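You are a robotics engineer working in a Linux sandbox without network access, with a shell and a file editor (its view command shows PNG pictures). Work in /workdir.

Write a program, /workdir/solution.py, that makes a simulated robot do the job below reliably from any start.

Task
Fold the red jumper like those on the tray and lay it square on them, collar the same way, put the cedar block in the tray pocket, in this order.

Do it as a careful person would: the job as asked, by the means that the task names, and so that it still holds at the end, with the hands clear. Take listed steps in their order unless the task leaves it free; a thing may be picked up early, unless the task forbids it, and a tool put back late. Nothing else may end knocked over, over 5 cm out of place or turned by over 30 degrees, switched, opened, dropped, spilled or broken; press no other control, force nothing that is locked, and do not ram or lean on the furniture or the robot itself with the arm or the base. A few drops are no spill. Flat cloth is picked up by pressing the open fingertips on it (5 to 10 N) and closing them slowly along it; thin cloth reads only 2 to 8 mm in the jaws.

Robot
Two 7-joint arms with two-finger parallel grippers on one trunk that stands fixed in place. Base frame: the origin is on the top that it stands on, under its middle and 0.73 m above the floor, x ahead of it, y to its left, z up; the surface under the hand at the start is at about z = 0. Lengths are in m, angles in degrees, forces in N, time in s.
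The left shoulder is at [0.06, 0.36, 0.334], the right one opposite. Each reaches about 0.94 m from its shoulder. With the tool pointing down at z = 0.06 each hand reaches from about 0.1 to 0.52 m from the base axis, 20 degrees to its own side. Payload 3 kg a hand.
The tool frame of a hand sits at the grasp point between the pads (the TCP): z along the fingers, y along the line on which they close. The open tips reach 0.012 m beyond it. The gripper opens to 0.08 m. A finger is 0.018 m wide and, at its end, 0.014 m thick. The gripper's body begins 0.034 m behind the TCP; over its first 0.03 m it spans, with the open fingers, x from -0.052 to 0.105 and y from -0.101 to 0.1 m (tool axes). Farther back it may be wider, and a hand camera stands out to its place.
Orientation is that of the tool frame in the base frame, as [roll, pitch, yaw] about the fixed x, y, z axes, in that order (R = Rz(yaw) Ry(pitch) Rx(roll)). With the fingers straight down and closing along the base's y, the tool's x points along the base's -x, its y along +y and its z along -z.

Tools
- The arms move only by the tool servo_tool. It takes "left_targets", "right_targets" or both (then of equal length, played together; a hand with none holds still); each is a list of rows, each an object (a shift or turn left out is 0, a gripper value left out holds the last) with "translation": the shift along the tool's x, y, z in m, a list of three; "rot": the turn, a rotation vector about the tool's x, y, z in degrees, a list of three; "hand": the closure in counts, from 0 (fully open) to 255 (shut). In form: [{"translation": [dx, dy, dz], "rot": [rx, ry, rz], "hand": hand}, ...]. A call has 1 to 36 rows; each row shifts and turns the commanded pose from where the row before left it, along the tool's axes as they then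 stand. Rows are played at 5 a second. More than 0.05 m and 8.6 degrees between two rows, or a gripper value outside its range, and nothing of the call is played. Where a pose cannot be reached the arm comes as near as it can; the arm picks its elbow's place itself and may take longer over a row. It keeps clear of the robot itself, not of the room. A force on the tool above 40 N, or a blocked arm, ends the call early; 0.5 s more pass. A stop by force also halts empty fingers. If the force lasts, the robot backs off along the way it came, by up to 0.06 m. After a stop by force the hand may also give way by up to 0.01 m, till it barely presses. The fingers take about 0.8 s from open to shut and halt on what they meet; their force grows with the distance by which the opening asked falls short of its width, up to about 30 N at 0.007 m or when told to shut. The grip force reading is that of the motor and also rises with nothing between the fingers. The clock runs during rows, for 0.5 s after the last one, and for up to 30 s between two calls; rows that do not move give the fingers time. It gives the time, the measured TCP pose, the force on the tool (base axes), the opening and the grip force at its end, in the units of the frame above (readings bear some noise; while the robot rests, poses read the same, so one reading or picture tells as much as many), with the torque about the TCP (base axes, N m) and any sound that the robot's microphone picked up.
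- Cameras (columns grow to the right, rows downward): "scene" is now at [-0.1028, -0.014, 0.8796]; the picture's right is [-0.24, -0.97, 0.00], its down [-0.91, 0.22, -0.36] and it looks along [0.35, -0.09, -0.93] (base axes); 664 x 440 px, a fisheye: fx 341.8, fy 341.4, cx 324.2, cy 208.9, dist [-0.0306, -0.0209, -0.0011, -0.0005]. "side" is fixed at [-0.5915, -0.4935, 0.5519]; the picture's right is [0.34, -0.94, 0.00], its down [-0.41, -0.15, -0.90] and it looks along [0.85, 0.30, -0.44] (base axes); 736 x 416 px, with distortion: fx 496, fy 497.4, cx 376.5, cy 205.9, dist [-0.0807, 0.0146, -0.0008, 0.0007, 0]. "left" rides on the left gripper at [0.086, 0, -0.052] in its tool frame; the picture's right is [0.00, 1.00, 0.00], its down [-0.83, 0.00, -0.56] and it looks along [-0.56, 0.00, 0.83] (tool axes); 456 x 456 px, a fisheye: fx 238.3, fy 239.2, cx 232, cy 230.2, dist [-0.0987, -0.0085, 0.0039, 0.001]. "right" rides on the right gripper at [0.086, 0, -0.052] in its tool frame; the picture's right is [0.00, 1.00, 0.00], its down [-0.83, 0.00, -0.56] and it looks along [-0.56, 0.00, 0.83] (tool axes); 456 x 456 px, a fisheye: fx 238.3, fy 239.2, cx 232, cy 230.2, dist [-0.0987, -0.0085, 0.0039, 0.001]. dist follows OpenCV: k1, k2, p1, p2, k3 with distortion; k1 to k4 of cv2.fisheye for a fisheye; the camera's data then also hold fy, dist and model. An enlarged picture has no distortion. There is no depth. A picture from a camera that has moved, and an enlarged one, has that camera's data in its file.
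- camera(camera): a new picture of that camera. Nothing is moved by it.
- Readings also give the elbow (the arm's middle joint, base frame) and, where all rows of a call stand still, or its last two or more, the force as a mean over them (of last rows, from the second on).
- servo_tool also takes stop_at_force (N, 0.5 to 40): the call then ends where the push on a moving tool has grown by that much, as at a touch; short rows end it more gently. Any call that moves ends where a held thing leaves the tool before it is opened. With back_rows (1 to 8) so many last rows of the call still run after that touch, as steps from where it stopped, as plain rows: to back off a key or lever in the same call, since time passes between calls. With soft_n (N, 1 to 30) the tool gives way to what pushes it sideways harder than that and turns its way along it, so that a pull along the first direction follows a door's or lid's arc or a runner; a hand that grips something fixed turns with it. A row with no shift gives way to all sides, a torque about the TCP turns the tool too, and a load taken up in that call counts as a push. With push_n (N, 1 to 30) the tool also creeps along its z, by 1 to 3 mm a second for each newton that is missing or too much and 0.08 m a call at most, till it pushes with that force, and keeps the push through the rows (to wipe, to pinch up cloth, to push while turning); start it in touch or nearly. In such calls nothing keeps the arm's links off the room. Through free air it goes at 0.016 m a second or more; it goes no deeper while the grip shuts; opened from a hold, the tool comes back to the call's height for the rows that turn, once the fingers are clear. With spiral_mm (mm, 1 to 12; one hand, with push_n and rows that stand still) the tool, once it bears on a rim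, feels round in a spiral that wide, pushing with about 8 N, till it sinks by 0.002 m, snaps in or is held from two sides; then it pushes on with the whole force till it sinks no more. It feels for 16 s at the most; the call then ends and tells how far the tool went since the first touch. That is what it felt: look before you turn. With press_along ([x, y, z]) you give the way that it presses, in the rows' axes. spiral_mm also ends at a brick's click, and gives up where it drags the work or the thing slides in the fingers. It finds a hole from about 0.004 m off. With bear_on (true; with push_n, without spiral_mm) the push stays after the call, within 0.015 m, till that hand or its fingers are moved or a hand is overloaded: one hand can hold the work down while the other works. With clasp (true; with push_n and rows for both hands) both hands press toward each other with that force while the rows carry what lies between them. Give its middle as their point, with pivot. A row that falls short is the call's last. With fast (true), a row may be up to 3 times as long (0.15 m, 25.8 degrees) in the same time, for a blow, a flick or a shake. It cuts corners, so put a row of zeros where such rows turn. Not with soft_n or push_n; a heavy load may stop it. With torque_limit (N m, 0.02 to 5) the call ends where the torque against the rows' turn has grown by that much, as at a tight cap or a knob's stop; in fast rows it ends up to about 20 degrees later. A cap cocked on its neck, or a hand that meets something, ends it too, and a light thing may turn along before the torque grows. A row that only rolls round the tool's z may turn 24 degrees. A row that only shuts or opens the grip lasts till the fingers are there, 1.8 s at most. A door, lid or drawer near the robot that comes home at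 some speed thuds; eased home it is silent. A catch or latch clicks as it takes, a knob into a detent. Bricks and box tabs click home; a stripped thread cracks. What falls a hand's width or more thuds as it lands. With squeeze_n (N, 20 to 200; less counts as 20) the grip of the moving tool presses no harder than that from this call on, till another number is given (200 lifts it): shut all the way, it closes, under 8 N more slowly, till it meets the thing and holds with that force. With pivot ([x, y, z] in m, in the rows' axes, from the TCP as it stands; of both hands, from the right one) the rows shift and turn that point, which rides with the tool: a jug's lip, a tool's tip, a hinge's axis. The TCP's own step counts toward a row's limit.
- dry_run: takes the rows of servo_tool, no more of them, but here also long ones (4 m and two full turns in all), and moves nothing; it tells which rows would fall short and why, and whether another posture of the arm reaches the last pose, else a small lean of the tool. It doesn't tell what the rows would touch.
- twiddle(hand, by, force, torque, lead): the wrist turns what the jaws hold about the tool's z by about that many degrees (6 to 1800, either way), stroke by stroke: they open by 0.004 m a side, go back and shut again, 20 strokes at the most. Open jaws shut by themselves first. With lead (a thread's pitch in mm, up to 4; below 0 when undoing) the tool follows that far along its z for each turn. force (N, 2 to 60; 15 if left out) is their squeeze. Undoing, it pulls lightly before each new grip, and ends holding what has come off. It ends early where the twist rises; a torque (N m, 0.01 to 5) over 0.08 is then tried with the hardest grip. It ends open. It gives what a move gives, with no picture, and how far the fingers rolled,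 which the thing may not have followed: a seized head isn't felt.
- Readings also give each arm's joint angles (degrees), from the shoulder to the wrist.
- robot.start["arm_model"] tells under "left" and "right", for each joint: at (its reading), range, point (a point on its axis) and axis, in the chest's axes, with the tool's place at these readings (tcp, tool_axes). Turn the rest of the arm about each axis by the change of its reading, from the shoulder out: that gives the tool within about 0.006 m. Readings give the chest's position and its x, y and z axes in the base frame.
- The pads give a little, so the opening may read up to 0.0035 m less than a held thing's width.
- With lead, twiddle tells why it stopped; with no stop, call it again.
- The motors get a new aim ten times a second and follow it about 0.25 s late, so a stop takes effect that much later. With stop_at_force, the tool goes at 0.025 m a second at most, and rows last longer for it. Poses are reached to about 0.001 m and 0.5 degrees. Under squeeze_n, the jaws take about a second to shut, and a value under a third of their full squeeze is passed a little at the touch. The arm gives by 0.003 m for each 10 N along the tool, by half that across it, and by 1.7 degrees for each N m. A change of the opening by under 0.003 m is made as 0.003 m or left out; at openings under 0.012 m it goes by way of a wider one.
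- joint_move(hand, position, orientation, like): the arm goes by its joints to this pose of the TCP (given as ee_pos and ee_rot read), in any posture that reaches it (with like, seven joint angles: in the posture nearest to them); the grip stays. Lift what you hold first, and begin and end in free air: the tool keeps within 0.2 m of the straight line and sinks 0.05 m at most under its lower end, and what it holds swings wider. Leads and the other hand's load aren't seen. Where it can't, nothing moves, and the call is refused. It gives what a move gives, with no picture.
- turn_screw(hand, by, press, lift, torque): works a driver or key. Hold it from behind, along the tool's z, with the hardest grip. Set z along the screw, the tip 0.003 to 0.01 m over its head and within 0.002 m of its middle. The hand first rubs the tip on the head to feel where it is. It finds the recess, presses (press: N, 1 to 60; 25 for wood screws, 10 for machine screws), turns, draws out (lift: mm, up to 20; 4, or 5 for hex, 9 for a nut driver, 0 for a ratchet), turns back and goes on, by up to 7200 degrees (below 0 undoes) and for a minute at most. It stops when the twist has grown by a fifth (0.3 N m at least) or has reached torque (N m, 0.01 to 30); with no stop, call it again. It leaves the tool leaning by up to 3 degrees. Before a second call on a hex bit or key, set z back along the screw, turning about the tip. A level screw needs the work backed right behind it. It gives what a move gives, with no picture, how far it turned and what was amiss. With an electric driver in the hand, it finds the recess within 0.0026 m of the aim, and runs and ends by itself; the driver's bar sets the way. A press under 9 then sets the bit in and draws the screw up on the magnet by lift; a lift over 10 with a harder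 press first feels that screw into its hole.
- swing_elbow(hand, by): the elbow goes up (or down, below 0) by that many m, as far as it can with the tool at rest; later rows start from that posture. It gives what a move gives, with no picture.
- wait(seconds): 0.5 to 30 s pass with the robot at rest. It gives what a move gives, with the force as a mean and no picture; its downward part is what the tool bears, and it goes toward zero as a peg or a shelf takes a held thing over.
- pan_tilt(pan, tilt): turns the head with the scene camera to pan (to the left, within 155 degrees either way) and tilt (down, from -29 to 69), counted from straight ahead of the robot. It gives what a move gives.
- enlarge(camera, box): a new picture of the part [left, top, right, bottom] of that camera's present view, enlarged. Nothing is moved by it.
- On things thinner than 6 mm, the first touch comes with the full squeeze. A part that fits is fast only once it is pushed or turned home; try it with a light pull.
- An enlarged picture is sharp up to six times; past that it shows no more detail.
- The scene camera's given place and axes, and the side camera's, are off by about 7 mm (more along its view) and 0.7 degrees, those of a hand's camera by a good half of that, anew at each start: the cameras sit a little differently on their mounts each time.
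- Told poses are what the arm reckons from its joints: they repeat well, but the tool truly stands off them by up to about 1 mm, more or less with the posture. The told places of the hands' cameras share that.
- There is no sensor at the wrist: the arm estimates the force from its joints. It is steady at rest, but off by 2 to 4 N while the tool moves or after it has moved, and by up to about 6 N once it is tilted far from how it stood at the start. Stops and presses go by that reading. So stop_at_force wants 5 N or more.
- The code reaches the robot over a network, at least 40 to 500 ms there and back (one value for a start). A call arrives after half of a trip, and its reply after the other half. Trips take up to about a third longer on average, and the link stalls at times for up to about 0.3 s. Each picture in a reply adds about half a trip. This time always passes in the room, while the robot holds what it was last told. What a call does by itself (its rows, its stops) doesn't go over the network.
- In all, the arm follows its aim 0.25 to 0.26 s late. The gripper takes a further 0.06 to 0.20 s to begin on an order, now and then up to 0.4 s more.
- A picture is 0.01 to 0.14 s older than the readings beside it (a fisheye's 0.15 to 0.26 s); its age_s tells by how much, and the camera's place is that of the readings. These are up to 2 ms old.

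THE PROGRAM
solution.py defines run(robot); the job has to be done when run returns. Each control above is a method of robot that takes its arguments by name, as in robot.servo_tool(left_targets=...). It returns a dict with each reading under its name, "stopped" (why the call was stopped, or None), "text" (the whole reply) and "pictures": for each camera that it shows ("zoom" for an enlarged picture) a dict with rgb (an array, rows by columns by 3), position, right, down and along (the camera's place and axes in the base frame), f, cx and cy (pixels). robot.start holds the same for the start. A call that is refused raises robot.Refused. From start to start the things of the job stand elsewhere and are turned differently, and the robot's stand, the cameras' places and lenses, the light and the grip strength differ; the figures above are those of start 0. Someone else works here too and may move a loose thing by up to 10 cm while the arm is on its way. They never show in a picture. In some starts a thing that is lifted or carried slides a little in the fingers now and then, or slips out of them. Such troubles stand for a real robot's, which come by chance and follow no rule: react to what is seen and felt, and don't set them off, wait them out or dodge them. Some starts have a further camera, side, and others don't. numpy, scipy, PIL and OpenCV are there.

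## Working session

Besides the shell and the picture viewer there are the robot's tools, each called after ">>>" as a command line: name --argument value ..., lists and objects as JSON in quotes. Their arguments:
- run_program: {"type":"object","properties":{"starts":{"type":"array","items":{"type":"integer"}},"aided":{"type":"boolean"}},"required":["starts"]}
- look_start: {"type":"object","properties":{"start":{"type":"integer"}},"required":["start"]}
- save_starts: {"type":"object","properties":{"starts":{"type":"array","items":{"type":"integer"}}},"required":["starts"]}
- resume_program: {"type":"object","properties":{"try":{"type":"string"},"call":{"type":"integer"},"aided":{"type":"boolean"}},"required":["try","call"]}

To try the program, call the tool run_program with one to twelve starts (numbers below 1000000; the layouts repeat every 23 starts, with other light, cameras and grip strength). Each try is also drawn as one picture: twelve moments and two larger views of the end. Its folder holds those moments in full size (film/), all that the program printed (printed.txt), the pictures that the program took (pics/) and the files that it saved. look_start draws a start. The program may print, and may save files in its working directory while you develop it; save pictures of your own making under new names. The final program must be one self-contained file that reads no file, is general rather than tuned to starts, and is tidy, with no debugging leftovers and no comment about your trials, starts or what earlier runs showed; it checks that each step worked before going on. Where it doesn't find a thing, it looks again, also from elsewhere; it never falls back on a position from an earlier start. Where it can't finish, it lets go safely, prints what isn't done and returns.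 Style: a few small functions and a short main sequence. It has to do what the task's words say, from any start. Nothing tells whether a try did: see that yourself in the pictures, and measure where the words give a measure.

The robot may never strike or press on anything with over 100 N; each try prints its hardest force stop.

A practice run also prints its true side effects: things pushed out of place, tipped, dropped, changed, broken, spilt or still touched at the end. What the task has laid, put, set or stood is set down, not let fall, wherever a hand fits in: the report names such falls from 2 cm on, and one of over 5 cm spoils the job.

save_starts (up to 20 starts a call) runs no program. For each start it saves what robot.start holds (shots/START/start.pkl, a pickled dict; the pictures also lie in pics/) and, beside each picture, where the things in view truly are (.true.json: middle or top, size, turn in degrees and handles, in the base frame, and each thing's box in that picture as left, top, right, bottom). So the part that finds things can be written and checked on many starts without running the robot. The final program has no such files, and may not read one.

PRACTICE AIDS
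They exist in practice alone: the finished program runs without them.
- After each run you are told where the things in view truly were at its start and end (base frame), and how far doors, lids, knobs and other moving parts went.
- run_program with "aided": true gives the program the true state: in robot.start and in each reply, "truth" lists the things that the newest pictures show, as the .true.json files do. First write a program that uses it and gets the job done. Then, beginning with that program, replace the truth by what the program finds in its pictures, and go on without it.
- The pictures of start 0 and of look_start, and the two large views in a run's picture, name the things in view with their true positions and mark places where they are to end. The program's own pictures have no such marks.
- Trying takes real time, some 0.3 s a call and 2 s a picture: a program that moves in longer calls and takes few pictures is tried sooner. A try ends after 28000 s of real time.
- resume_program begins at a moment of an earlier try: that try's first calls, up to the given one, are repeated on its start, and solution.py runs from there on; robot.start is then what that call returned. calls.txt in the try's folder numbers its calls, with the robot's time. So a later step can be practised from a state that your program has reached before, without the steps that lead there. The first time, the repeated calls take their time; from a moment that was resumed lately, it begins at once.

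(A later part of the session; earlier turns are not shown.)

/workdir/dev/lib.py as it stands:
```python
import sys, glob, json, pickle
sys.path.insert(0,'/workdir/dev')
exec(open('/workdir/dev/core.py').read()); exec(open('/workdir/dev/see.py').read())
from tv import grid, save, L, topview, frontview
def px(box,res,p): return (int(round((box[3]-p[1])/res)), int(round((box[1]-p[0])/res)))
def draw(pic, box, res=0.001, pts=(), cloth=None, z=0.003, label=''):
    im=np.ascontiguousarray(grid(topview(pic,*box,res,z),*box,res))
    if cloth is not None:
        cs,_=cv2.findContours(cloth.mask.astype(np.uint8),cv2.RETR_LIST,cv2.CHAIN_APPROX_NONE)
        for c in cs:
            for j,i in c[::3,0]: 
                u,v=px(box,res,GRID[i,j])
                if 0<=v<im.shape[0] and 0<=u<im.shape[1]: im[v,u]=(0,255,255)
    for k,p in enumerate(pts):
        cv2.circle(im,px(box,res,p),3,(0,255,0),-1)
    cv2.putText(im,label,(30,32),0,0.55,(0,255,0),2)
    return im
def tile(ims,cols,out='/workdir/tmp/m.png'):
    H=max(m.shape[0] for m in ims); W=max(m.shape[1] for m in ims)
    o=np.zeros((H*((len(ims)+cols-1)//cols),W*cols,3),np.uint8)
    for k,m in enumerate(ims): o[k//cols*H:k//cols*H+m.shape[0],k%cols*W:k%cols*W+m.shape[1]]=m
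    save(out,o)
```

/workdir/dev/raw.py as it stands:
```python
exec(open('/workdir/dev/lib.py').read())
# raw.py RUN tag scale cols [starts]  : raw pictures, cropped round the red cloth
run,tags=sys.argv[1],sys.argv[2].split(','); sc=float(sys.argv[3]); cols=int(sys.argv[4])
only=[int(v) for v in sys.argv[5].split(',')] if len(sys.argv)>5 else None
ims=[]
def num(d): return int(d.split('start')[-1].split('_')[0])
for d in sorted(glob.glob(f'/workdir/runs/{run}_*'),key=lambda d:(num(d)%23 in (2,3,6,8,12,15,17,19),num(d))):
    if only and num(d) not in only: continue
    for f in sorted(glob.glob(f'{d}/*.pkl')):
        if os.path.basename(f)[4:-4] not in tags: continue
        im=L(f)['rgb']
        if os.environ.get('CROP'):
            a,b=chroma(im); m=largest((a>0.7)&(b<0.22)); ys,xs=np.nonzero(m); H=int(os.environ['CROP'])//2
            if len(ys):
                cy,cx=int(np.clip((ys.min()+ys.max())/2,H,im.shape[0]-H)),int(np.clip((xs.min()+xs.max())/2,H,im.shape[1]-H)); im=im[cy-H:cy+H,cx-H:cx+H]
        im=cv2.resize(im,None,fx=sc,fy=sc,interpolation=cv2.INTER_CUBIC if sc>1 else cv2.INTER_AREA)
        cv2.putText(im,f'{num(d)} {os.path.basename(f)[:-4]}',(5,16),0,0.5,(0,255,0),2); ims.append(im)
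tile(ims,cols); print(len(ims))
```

```bash
cd /workdir; for s in 31 54 35 25 2 11 16 9 10; do echo "#### $s"; grep -E "^==|TROUBLE|reach|leant|stopped" runs/014_start$s/log.txt | sed -E 's/^(== [a-z.0-9 ]+) \[.*/\1/' | cut -c1-200 | tr '\n' '|' ; echo; tail -n 12 runs/014_start$s/log.txt | grep -E "near|far|elbows" | head -3; done; python3 dev/raw.py 014 end 0.8 3 12,1,25
```

```text
#### 31
== pick .09|== pick .075|== pick .075 tilt|== pick .06 tilt|== pick .05 tilt|== up|== over|== touch|== half|== end|[13] servo_tool real 2 sim 22.7  ['right hand out of reach, approached as far as the arm can: row 1 (row 1: joint 2, 4 at its end (1 is at the shoulder); short by 0.043 m and 0.0 degrees)']|   TROUBLE  a hand fell short|== off|[15] servo_tool real 1 sim 23.8  ['right hand out of reach, approached as far as the arm can: row 1 (row 1: joint 2, 4 at its end (1 is at the shoulder); short by 0.035 m and 0.0 degrees)']|   TROUBLE  a hand fell short|
[13] servo_tool real 2 sim 22.7  ['right hand out of reach, approached as far as the arm can: row 1 (row 1: joint 2, 4 at its end (1 is at the shoulder); short by 0.043 m and 0.0 degrees)']
    near [ 0.259 -0.045  0.159] [-92.  -0. -10.] F [-1.5, -0.5, 0.2] w 0.08 q [-15, -2, 80, 152, 19, 21, -44]
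    far [ 0.28  -0.204  0.19 ] [88.  0. 10.] F [1.9, -1.1, 0.6] w 0.08 q [-29, -98, 74, 174, 85, 104, -108]
#### 54
== pick .09|== pick .075|== pick .075 tilt|== pick .06 tilt|== pick .05 tilt|== up|== over|== touch|== half|[12] servo_tool real 3 sim 21.8  ["right hand out of reach, approached as far as the arm can: row 2 (row 2: the arm would meet the robot's body; short by 0.006 m and 1.0 degrees)"]|   TROUBLE  a hand fell short|== end|[13] servo_tool real 3 sim 25.0  ["right hand out of reach, approached as far as the arm can: row 1 (row 1: the arm would meet the robot's body; short by 0.041 m and 3.0 degrees)"]|   TROUBLE  a hand fell short|== off|[15] servo_tool real 1 sim 26.1  ["right hand out of reach, approached as far as the arm can: row 1 (row 1: the arm would meet the robot's body; short by 0.037 m and 3.0 degrees)"]|   TROUBLE  a hand fell short|
[13] servo_tool real 3 sim 25.0  ["right hand out of reach, approached as far as the arm can: row 1 (row 1: the arm would meet the robot's body; short by 0.041 m and 3.0 degrees)"]
    near [ 0.289 -0.045  0.181] [-92.  20. -11.] F [0.3, 1.0, 1.6] w 0.0799 q [24, -3, 37, 153, -6, 16, -26]
    far [ 0.317 -0.206  0.213] [88. 20.  9.] F [0.6, -3.0, 0.9] w 0.0799 q [74, -64, -62, 174, -62, 56, -19]
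#### 35
== pick .09|== pick .075|== pick .075 tilt|== pick .06 tilt|== pick .05 tilt|== up|== over|== touch|== half|== end|[13] servo_tool real 5 sim 26.6 stopped in row 2 (right hand): the arm was blocked (upper arm on something outside); the commanded pose is now ['right hand out of reach, approached as far as the arm c|   TROUBLE  stopped in row 2 (right hand): the arm was blocked (upper arm on something outside); the commanded pose is now the measured one|== off|[15] servo_tool real 4 sim 32.5 stopped in row 1 (right hand): the arm was blocked (upper arm on something outside); the commanded pose is now ['right hand out of reach, approached as far as the arm c|   TROUBLE  stopped in row 1 (right hand): the arm was blocked (upper arm on something outside); the commanded pose is now the measured one|
[13] servo_tool real 5 sim 26.6 stopped in row 2 (right hand): the arm was blocked (upper arm on something outside); the commanded pose is now ['right hand out of reach, approached as far as the arm can: row 2 (row 2: joint 4 at its end (1 is at the shoulder); short by 0.008 m and 0.0 degrees)', 'the right upper arm leant on something, up to 223 N']
    near [0.272 0.008 0.143] [-95.  -1. -10.] F [-0.6, -0.3, -0.5] w 0.0799 q [32, -3, 29, 158, 24, 18, -56]
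    far [ 0.257 -0.151  0.14 ] [85.  1. 10.] F [2.5, -1.8, 2.5] w 0.0799 q [-7, -50, 72, 174, 80, 52, -93]
#### 25
== pick .09|== pick .075|== pick .075 tilt|== pick .06 tilt|== pick .05 tilt|== up|== over|== touch|== half|== end|== off|[15] servo_tool real 2 sim 22.0 stopped in row 2 (right hand): the arm was blocked (upper arm on something outside); the commanded pose is now ['right hand out of reach, approached as far as the arm c|   TROUBLE  stopped in row 2 (right hand): the arm was blocked (upper arm on something outside); the commanded pose is now the measured one|
     elbows [-0.112  0.221  0.574] [ 0.029 -0.38   0.659]
    near [0.226 0.035 0.095] [-84.   1. -10.] F [0.1, -1.1, 0.8] w 0.0802 q [-40, -9, 115, 162, 63, 10, -70]
    far [ 0.242 -0.123  0.095] [96. -1. 10.] F [-1.1, -1.1, 1.5] w 0.0802 q [51, -5, 13, 173, 59, 7, -91]
#### 2
== pick .09|== pick .075|== pick .075 tilt|== pick .06 tilt|== pick .05 tilt|== up|== over|== touch|== half|[12] servo_tool real 5 sim 25.1 stopped in row 4 (left hand): the arm was blocked (upper arm on something outside); the commanded pose is now  ['the left upper arm leant on something, up to 108 N']|   TROUBLE  stopped in row 4 (left hand): the arm was blocked (upper arm on something outside); the commanded pose is now the measured one|== end|== off|[15] servo_tool real 2 sim 32.6  ["right hand out of reach, approached as far as the arm can: row 2 (row 2: the arm would meet the robot's body; short by 0.01 m and 0.0 degrees)"]|
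     elbows [-0.145  0.225  0.549] [ 0.111 -0.494  0.627]
    near [0.226 0.036 0.095] [-84.  41.  -6.] F [2.0, 0.5, -0.3] w 0.08 q [36, 4, 34, 160, -97, 38, 78]
    far [ 0.242 -0.123  0.096] [96. 39. 14.] F [-0.5, 0.3, -0.8] w 0.08 q [81, -7, -26, 172, -128, 33, 84]
#### 11
== pick .09|== pick .075|== pick .075 tilt|== pick .06 tilt|== pick .05 tilt|== up|== over|== touch|== half|== end|== off|
    far [ 0.245 -0.172  0.19 ] [110. -43.  -5.] F [1.3, -1.3, 1.2] w 0.0802 q [29, -9, 4, 153, 19, 78, -88]
     elbows [0.225 0.416 0.61 ] [ 0.083 -0.341  0.659]
    near [0.261 0.003 0.095] [-70. -34. -23.] F [1.4, -1.4, -1.0] w 0.0802 q [154, -35, -112, 150, 16, 28, -44]
#### 16
== pick .09|== pick .075|== pick .075 tilt|== pick .06 tilt|== pick .05 tilt|== up|== over|== touch|== half|== end|== off|
    far [0.208 0.008 0.189] [ 78. -39.  19.] F [0.2, 2.5, 2.1] w 0.0799 q [39, -4, 14, 149, 53, 60, -64]
     elbows [0.172 0.505 0.604] [ 0.093 -0.308  0.655]
    near [0.314 0.149 0.095] [-102.  -41.   -1.] F [-2.9, 0.2, 0.0] w 0.0799 q [137, -34, -113, 145, -12, 59, -62]
#### 9
== pick .09|== pick .075|== pick .075 tilt|== pick .06 tilt|== pick .05 tilt|== up|== over|== touch|== half|== end|== off|
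    far [ 0.182 -0.083  0.19 ] [ 91. -43.   9.] F [-1.0, -1.1, 0.6] w 0.08 q [39, -14, 8, 159, 41, 68, -73]
     elbows [0.191 0.481 0.608] [ 0.057 -0.348  0.66 ]
    near [0.254 0.078 0.094] [-89. -40. -11.] F [-0.7, 0.4, -0.4] w 0.08 q [144, -31, -110, 152, 5, 44, -55]
#### 10
== pick .09|== pick .075|== pick .075 tilt|[5] servo_tool real 3 sim 12.2  ['left hand out of reach, approached as far as the arm can: row 1 (row 1: the arm would meet the other arm; short by 0.0 m and 4.0 degrees)']|== pick .06 tilt|== pick .05 tilt|== up|== over|== touch|[10] servo_tool real 4 sim 21.9  ['left hand out of reach, approached as far as the arm can: row 5 (row 5: joint 4 at its end (1 is at the shoulder); short by 0.012 m and 1.0 degrees)']|   TROUBLE  a hand fell short|== half|== end|== off|
    far [ 0.18  -0.139  0.19 ] [ 64. -34.  28.] F [0.1, -3.5, 0.5] w 0.08 q [-30, -74, 69, 171, 81, 119, -84]
     elbows [0.244 0.345 0.604] [-0.156 -0.145  0.452]
    near [ 0.318 -0.028  0.096] [-116.  -40.    9.] F [2.5, 1.4, -0.2] w 0.08 q [-4, 44, 53, 119, -10, 67, -58]
3
```

View /workdir/tmp/m.png

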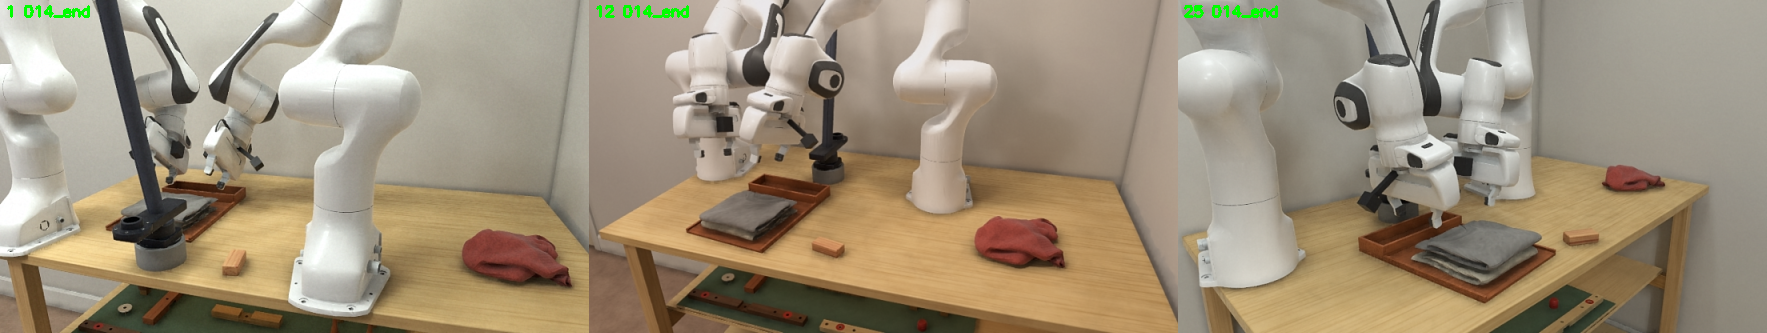

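```bash
cd /workdir; grep -h -B2 -A2 "force on the tool passed" runs/01[13]_*/log.txt | cut -c1-170 | head -90; grep -l "force on the tool passed" runs/01[13]_*/log.txt; python3 - <<'E'
import pickle
s=pickle.load(open('/workdir/shots/0/start.pkl','rb'))
print(s.keys()); print(s['arm_model']['left']['range']); print(s['text'][:1500])
E
```

```text
[8] servo_tool real 4 sim 13.9  
    near [0.288 0.681 0.016] [-1.  0.  0.] F [-2.5, 1.4, 1.7] w 0.05 q [-54, 21, 0, 154, 2, 5, -57]
[9] servo_tool real 16 sim 16.9 stopped in row 6 (right hand): the force on the tool passed its limit at 40 N (the readings are from after the 
    near [0.288 0.681 0.013] [-1.  0.  0.] F [-1.9, 2.2, 2.0] w 0.0218 q [-54, 22, 0, 154, 2, 4, -57]
MISSED ['near']
--
[11] servo_tool real 4 sim 19.1  
    near [0.288 0.68  0.016] [-1.  0.  0.] F [-0.6, 3.2, 1.7] w 0.0498 q [-54, 21, 0, 154, 2, 5, -56]
[12] servo_tool real 13 sim 21.4 stopped in row 7 (right hand): the force on the tool passed its limit at 40 N (the readings are from after the 
    near [0.288 0.679 0.013] [-1.  0.  0.] F [-3.6, 1.6, 1.3] w 0.015 q [-54, 22, 0, 154, 2, 4, -56]
MISSED ['near']
--
[25] servo_tool real 30 sim 55.5  
    far [0.361 0.218 0.017] [79.  0.  0.] F [0.5, -0.6, 1.2] w 0.0503 q [61, 45, 2, 101, -1, 34, -16]
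[26] servo_tool real 41 sim 60.0 stopped in row 9 (right hand): the force on the tool passed its limit at 40 N (the readings are from after the 
    far [0.361 0.219 0.012] [79.  0.  0.] F [-0.4, -1.5, 1.8] w 0.0032 q [61, 46, 1, 101, -2, 34, -15]
MISSED ['far']
--
[28] servo_tool real 9 sim 63.1  
    far [0.362 0.218 0.017] [79.  0.  0.] F [1.9, -1.6, 1.4] w 0.0501 q [61, 45, 2, 101, -2, 34, -15]
[29] servo_tool real 18 sim 65.5 stopped in row 6 (right hand): the force on the tool passed its limit at 40 N (the readings are from after the 
    far [0.362 0.218 0.012] [79.  0.  0.] F [0.7, -1.5, 3.4] w 0.0229 q [61, 46, 2, 101, -2, 33, -15]
MISSED ['far']
--
[8] servo_tool real 4 sim 13.1  
    near [0.237 0.751 0.017] [19.  0.  0.] F [-0.4, 0.3, -0.1] w 0.0499 q [-65, 23, -1, 148, 0, 8, -47]
[9] servo_tool real 11 sim 15.5 stopped in row 6 (right hand): the force on the tool passed its limit at 40 N (the readings are from after the 
    near [0.237 0.751 0.012] [19.  0.  0.] F [-3.1, 1.3, -0.2] w 0.0249 q [-65, 24, 0, 148, 1, 8, -47]
MISSED ['near']
--
[11] servo_tool real 5 sim 17.7  
    near [0.237 0.75  0.017] [19.  0.  0.] F [-0.1, 1.1, 0.1] w 0.0499 q [-65, 23, 0, 148, 1, 8, -48]
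[12] servo_tool real 12 sim 20.0 stopped in row 6 (right hand): the force on the tool passed its limit at 40 N (the readings are from after the 
    near [0.237 0.75  0.013] [19.  0.  0.] F [1.1, 1.6, 0.1] w 0.0231 q [-65, 24, 0, 148, 1, 8, -47]
MISSED ['near']
--
[19] servo_tool real 22 sim 38.1  
    far [0.42  0.226 0.017] [106.   0.   0.] F [-1.2, 0.3, 0.7] w 0.05 q [57, 50, 2, 91, -2, 39, -46]
[20] servo_tool real 14 sim 39.4 stopped in row 4 (left hand): the force on the tool passed its limit at 40 N (the readings are from after the  
    far [0.419 0.226 0.013] [106.   0.   0.] F [0.7, -0.8, -0.8] w 0.025 q [57, 51, 2, 91, -3, 38, -46]
[21] servo_tool real 62 sim 45.0  
--
[28] servo_tool real 6 sim 64.3  
    near [0.388 0.207 0.017] [-94.   0.   0.] F [-0.2, -0.8, -1.8] w 0.0495 q [26, 19, -1, 159, 2, 1, -70]
[29] servo_tool real 18 sim 66.0 stopped in row 4 (left hand): the force on the tool passed its limit at 40 N (the readings are from after the  
    near [0.388 0.206 0.012] [-94.   0.   0.] F [-0.5, 0.3, -0.8] w 0.0255 q [26, 20, 0, 159, 3, 1, -70]
[30] servo_tool real 25 sim 67.4 stopped in row 1 (left hand): the force on the tool passed its limit at 40 N (the readings are from after the  
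    near [0.388 0.206 0.012] [-94.   0.   0.] F [-0.5, 1.7, 0.8] w 0.003 q [26, 20, 0, 159, 3, 1, -70]
[31] servo_tool real 131 sim 75.5  
--
[7] servo_tool real 11 sim 13.6  
    near [0.257 0.744 0.016] [-23.   0.   0.] F [-0.8, -0.2, 1.8] w 0.05 q [-62, 24, 0, 148, -1, 9, -85]
[8] servo_tool real 27 sim 16.0 stopped in row 4 (right hand): the force on the tool passed its limit at 40 N (the readings are from after the 
    near [0.257 0.744 0.012] [-23.   0.   0.] F [-0.3, 0.6, 2.3] w 0.023 q [-63, 24, 0, 147, -1, 8, -86]
[9] servo_tool real 85 sim 22.0  
--
[7] servo_tool real 7 sim 12.9  
    near [0.217 0.637 0.017] [-23.   0.   0.] F [-0.4, 2.4, -0.1] w 0.05 q [-53, 18, 4, 163, 46, -2, -119]
[8] servo_tool real 16 sim 14.8 stopped in row 4 (right hand): the force on the tool passed its limit at 40 N (the readings are from after the 
    near [0.218 0.637 0.013] [-23.   0.   0.] F [1.3, 0.5, -1.2] w 0.0384 q [-55, 19, 6, 163, 46, -2, -120]
[9] servo_tool real 12 sim 16.4  
--
[18] servo_tool real 20 sim 39.4  
    far [0.417 0.182 0.017] [105.   0.   0.] F [-1.7, -0.2, 0.9] w 0.05 q [55, 45, 2, 102, -2, 34, -46]
[19] servo_tool real 24 sim 41.3 stopped in row 4 (left hand): the force on the tool passed its limit at 40 N (the readings are from after the  
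    far [0.417 0.183 0.013] [105.   0.   0.] F [-1.3, -0.4, 1.1] w 0.0248 q [55, 46, 2, 101, -2, 33, -46]
[20] servo_tool real 35 sim 43.4  
--
[7] servo_tool real 7 sim 12.6  
    near [0.286 0.681 0.018] [3. 0. 0.] F [-3.4, -0.3, -0.6] w 0.05 q [-53, 21, -1, 154, 2, 5, -53]
[8] servo_tool real 23 sim 14.7 stopped in row 5 (right hand): the force on the tool passed its limit at 40 N (the readings are from after the 
    near [0.287 0.682 0.013] [3. 0. 0.] F [-2.0, 0.0, 0.6] w 0.0148 q [-54, 22, -1, 154, 2, 4, -53]
[9] servo_tool real 20 sim 16.1  
--
[39] servo_tool real 16 sim 93.8  
    far [0.403 0.165 0.017] [96.  0.  0.] F [-0.1, -2.0, 1.1] w 0.0495 q [67, 43, -10, 107, 12, 31, -48]
[40] servo_tool real 22 sim 96.3 stopped in row 4 (right hand): the force on the tool passed its limit at 40 N (the readings are from after the 
    far [0.403 0.166 0.012] [96.  0.  0.] F [-0.2, -0.3, 2.2] w 0.0254 q [66, 44, -9, 107, 12, 31, -48]
[41] servo_tool real 13 sim 97.8  
--
[7] servo_tool real 7 sim 12.3  
    near [0.236 0.753 0.017] [27.  0.  0.] F [-0.9, 0.8, 0.8] w 0.0499 q [-66, 24, 0, 148, 1, 9, -39]
[8] servo_tool real 16 sim 13.9 stopped in row 4 (right hand): the force on the tool passed its limit at 40 N (the readings are from after the 
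    near [0.235 0.753 0.012] [27.  0.  0.] F [-0.8, 2.1, 5.6] w 0.0249 q [-66, 24, 0, 147, 1, 8, -39]
[9] servo_tool real 24 sim 15.7  
runs/011_start50/log.txt
runs/011_start52/log.txt
runs/011_start55/log.txt
runs/013_start0/log.txt
runs/013_start2/log.txt
runs/013_start24/log.txt
runs/013_start33/log.txt
runs/013_start50/log.txt
runs/013_start52/log.txt
runs/013_start55/log.txt
dict_keys(['stopped', 'text', 'time', 'left_ee_pos', 'left_ee_rot', 'left_force', 'left_wrist_torque', 'left_gripper_width', 'left_grasp_force', 'left_joint angles', 'left_elbow', 'right_ee_pos', 'right_ee_rot', 'right_force', 'right_wrist_torque', 'right_gripper_width', 'right_grasp_force', 'right_joint angles', 'right_elbow', 'chest position', 'chest axes', 'head pan, tilt', 'pictures', 'arm_model'])
[[-164.0, 164.0], [-99.0, 99.0], [-164.0, 164.0], [6.0, 174.0], [-164.0, 164.0], [-33.0, 179.0], [-209.0, 119.0]]
time: 0.0
left_ee_pos: [0.5489, -0.109, 0.3087]
left_ee_rot: [180.0, 0.0, -180.0]
left_force: [0.0, 0.0, 0.0]
left_wrist_torque: [0.0, 0.0, 0.0]
left_gripper_width: 0.08
left_grasp_force: 0.1
left_joint angles: [40.3, 24.0, 4.2, 88.9, -1.9, 67.1, 44.9]
left_elbow: [0.2111, 0.2242, 0.5889]
right_ee_pos: [0.3808, -0.553, 0.2681]
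right_ee_rot: [-179.9, 0.0, -179.8]
right_force: [0.0, 0.0, 0.0]
right_wrist_torque: [0.0, 0.0, 0.0]
right_gripper_width: 0.08
right_grasp_force: 0.1
right_joint angles: [-32.8, -25.8, 1.8, 155.1, 0.9, 50.7, -31.9]
right_elbow: [0.0079, -0.3238, 0.6539]
chest position: [-0.0, 0.0, 0.334]
chest axes: [[1.0, 0.0004, 0.0], [-0.0004, 1.0, 0.0], [0.0, 0.0, 1.0]]
head pan, tilt: [-13.7, 68.8]
```

```bash
cd /workdir; python3 - <<'E'
import pickle,numpy as np
for n in (0,2):
  s=pickle.load(open(f'/workdir/shots/{n}/start.pkl','rb'))
  for h in ('left','right'):
    m=s['arm_model'][h]; print(h,m['range'],m['at']); print(np.round(m['axis'],2).tolist()); print(np.round(m['point'],3).tolist())
E
grep -h "edges" runs/01[13]_*/log.txt | tr '\n' ' '; for d in runs/011_* runs/013_*; do echo -n "$d "; grep -h -A1 "neck heading" $d/log.txt | head -1; grep -m2 "    near" $d/log.txt | tail -1 | cut -c1-50; done
```

```text
left [[-164.0, 164.0], [-99.0, 99.0], [-164.0, 164.0], [6.0, 174.0], [-164.0, 164.0], [-33.0, 179.0], [-209.0, 119.0]] [40.33, 24.03, 4.22, 88.93, -1.88, 67.11, 44.92]
[[0.0, 0.0, -1.0], [0.65, 0.76, 0.0], [-0.31, 0.26, -0.91], [0.7, 0.72, -0.03], [-0.65, 0.65, 0.39], [0.71, 0.71, 0.0], [-0.0, -0.0, 1.0]]
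[[0.06, 0.36, 0.0], [0.06, 0.36, 0.0], [0.158, 0.277, 0.289], [0.211, 0.224, 0.255], [0.487, -0.047, 0.182], [0.487, -0.047, 0.182], [0.549, -0.109, 0.075]]
right [[-164.0, 164.0], [-99.0, 99.0], [-164.0, 164.0], [6.0, 174.0], [-164.0, 164.0], [-33.0, 179.0], [-209.0, 119.0]] [-32.78, -25.78, 1.75, 155.08, 0.89, 50.69, -31.91]
[[0.0, 0.0, 1.0], [0.54, 0.84, 0.0], [-0.37, 0.24, 0.9], [0.52, 0.86, -0.01], [0.66, -0.41, -0.63], [0.53, 0.85, -0.0], [-0.0, -0.0, -1.0]]
[[0.06, -0.36, 0.0], [0.06, -0.36, 0.0], [-0.056, -0.286, 0.285], [0.008, -0.324, 0.32], [0.306, -0.507, 0.141], [0.306, -0.507, 0.141], [0.381, -0.553, 0.034]]
left [[-164.0, 164.0], [-99.0, 99.0], [-164.0, 164.0], [6.0, 174.0], [-164.0, 164.0], [-33.0, 179.0], [-209.0, 119.0]] [-19.57, -20.58, 0.11, 135.56, 0.01, 65.06, -19.54]
[[0.0, 0.0, -1.0], [-0.34, 0.94, 0.0], [0.33, 0.12, -0.94], [-0.33, 0.94, 0.0], [-0.85, -0.3, 0.42], [-0.33, 0.94, 0.0], [0.0, -0.0, 1.0]]
[[0.06, 0.36, 0.0], [0.06, 0.36, 0.0], [-0.045, 0.323, 0.296], [0.028, 0.348, 0.325], [0.389, 0.476, 0.237], [0.389, 0.476, 0.237], [0.472, 0.505, 0.13]]
right [[-164.0, 164.0], [-99.0, 99.0], [-164.0, 164.0], [6.0, 174.0], [-164.0, 164.0], [-33.0, 179.0], [-209.0, 119.0]] [39.81, 21.98, 4.67, 87.7, -1.79, 70.45, 44.81]
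[[0.0, 0.0, 1.0], [-0.64, 0.77, 0.0], [0.29, 0.24, 0.93], [-0.7, 0.72, 0.03], [0.67, 0.66, -0.34], [-0.7, 0.71, 0.0], [-0.0, 0.0, -1.0]]
[[0.06, -0.36, 0.0], [0.06, -0.36, 0.0], [0.151, -0.284, 0.293], [0.205, -0.23, 0.262], [0.484, 0.042, 0.211], [0.484, 0.042, 0.211], [0.546, 0.104, 0.104]]
edges 0.622 0.876 rim 0.14 edges 0.476 0.868 rim 0.085 edges 0.624 0.872 rim 0.021 edges 0.462 0.87 rim 0.087 edges 0.626 0.868 rim 0.13 edges 0.624 0.864 rim 0.081 edges 0.48 0.872 rim 0.053 edges 0.618 0.87 rim 0.147 edges 0.634 0.868 rim 0.06 edges 0.468 0.87 rim 0.084 edges 0.636 0.874 rim 0.11 edges 0.418 0.82 rim -0.009 edges 0.622 0.878 edges 0.476 0.87 edges 0.624 0.872 edges 0.422 0.82 edges 0.624 0.864 edges 0.634 0.868 edges 0.468 0.87 edges 0.636 0.874 edges 0.628 0.868 edges 0.622 0.874 edges 0.468 0.862 edges 0.628 0.868 runs/011_start0     near [0.202 0.784 0.116] [11.  0.  0.] F [0.6,
runs/011_start2     near [0.195 0.772 0.116] [-12.   0.   0.] F [-
runs/011_start24     near [0.256 0.743 0.117] [-23.   0.   0.] F [0
runs/011_start26     near [0.214 0.759 0.117] [-16.   0.   0.] F [0
runs/011_start30     near [0.19  0.761 0.116] [15.  0.  0.] F [0.5,
runs/011_start33     near [0.217 0.638 0.117] [-20.  -3.  -6.] F [-
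runs/011_start35     near [0.125 0.615 0.117] [ 23. -21. -14.] F [0
runs/011_start5     near [0.2   0.736 0.117] [8. 0. 0.] F [0.2, -0
runs/011_start50     near [0.288 0.68  0.117] [-1.  0.  0.] F [-1.8
runs/011_start52     near [0.21  0.772 0.117] [-15.   0.   0.] F [-
runs/011_start55     near [0.236 0.75  0.117] [19.  0.  0.] F [0.5,
runs/011_start8     near [0.176 0.66  0.117] [-9. -2. -6.] F [-0.5
runs/013_start0 neck heading -24.093 yaw 104.093
    near [0.2   0.785 0.117] [15.  0.  0.] F [0.8,
runs/013_start2 neck heading -75.921 yaw 155.921
    near [0.195 0.771 0.116] [-12.   0.   0.] F [-
runs/013_start24 neck heading -43.559 yaw 123.559
    near [0.257 0.742 0.117] [-23.   0.   0.] F [-
runs/013_start31 neck heading -31.033 yaw 111.033
    near [0.182 0.66  0.117] [-7. -2. -5.] F [-0.2
runs/013_start33 neck heading -20.057 yaw 100.057
    near [0.217 0.637 0.117] [-23.  -3.  -6.] F [-
runs/013_start50 neck heading -25.258 yaw 105.258
    near [0.286 0.682 0.117] [3. 0. 0.] F [-0.9, 1
runs/013_start52 neck heading 25.575 yaw 54.425
    near [0.21  0.771 0.117] [-15.   0.   0.] F [0
runs/013_start55 neck heading -26.357 yaw 106.357
    near [0.235 0.752 0.116] [27.  0.  0.] F [0.8,
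runs/013_start7 neck heading -38.577 yaw 118.577
    near [0.202 0.761 0.117] [15.  0.  0.] F [0.1,
runs/013_start74 neck heading -1.191 yaw 81.191
    near [0.2   0.74  0.116] [7. 0. 0.] F [0.2, 0.
runs/013_start81 neck heading 117.897 yaw -37.897
    near [0.133 0.611 0.117] [ 26. -21. -15.] F [0
runs/013_start82 neck heading -30.42 yaw 110.42
    near [0.134 0.694 0.118] [ 8. -0. -0.] F [2.9,
```

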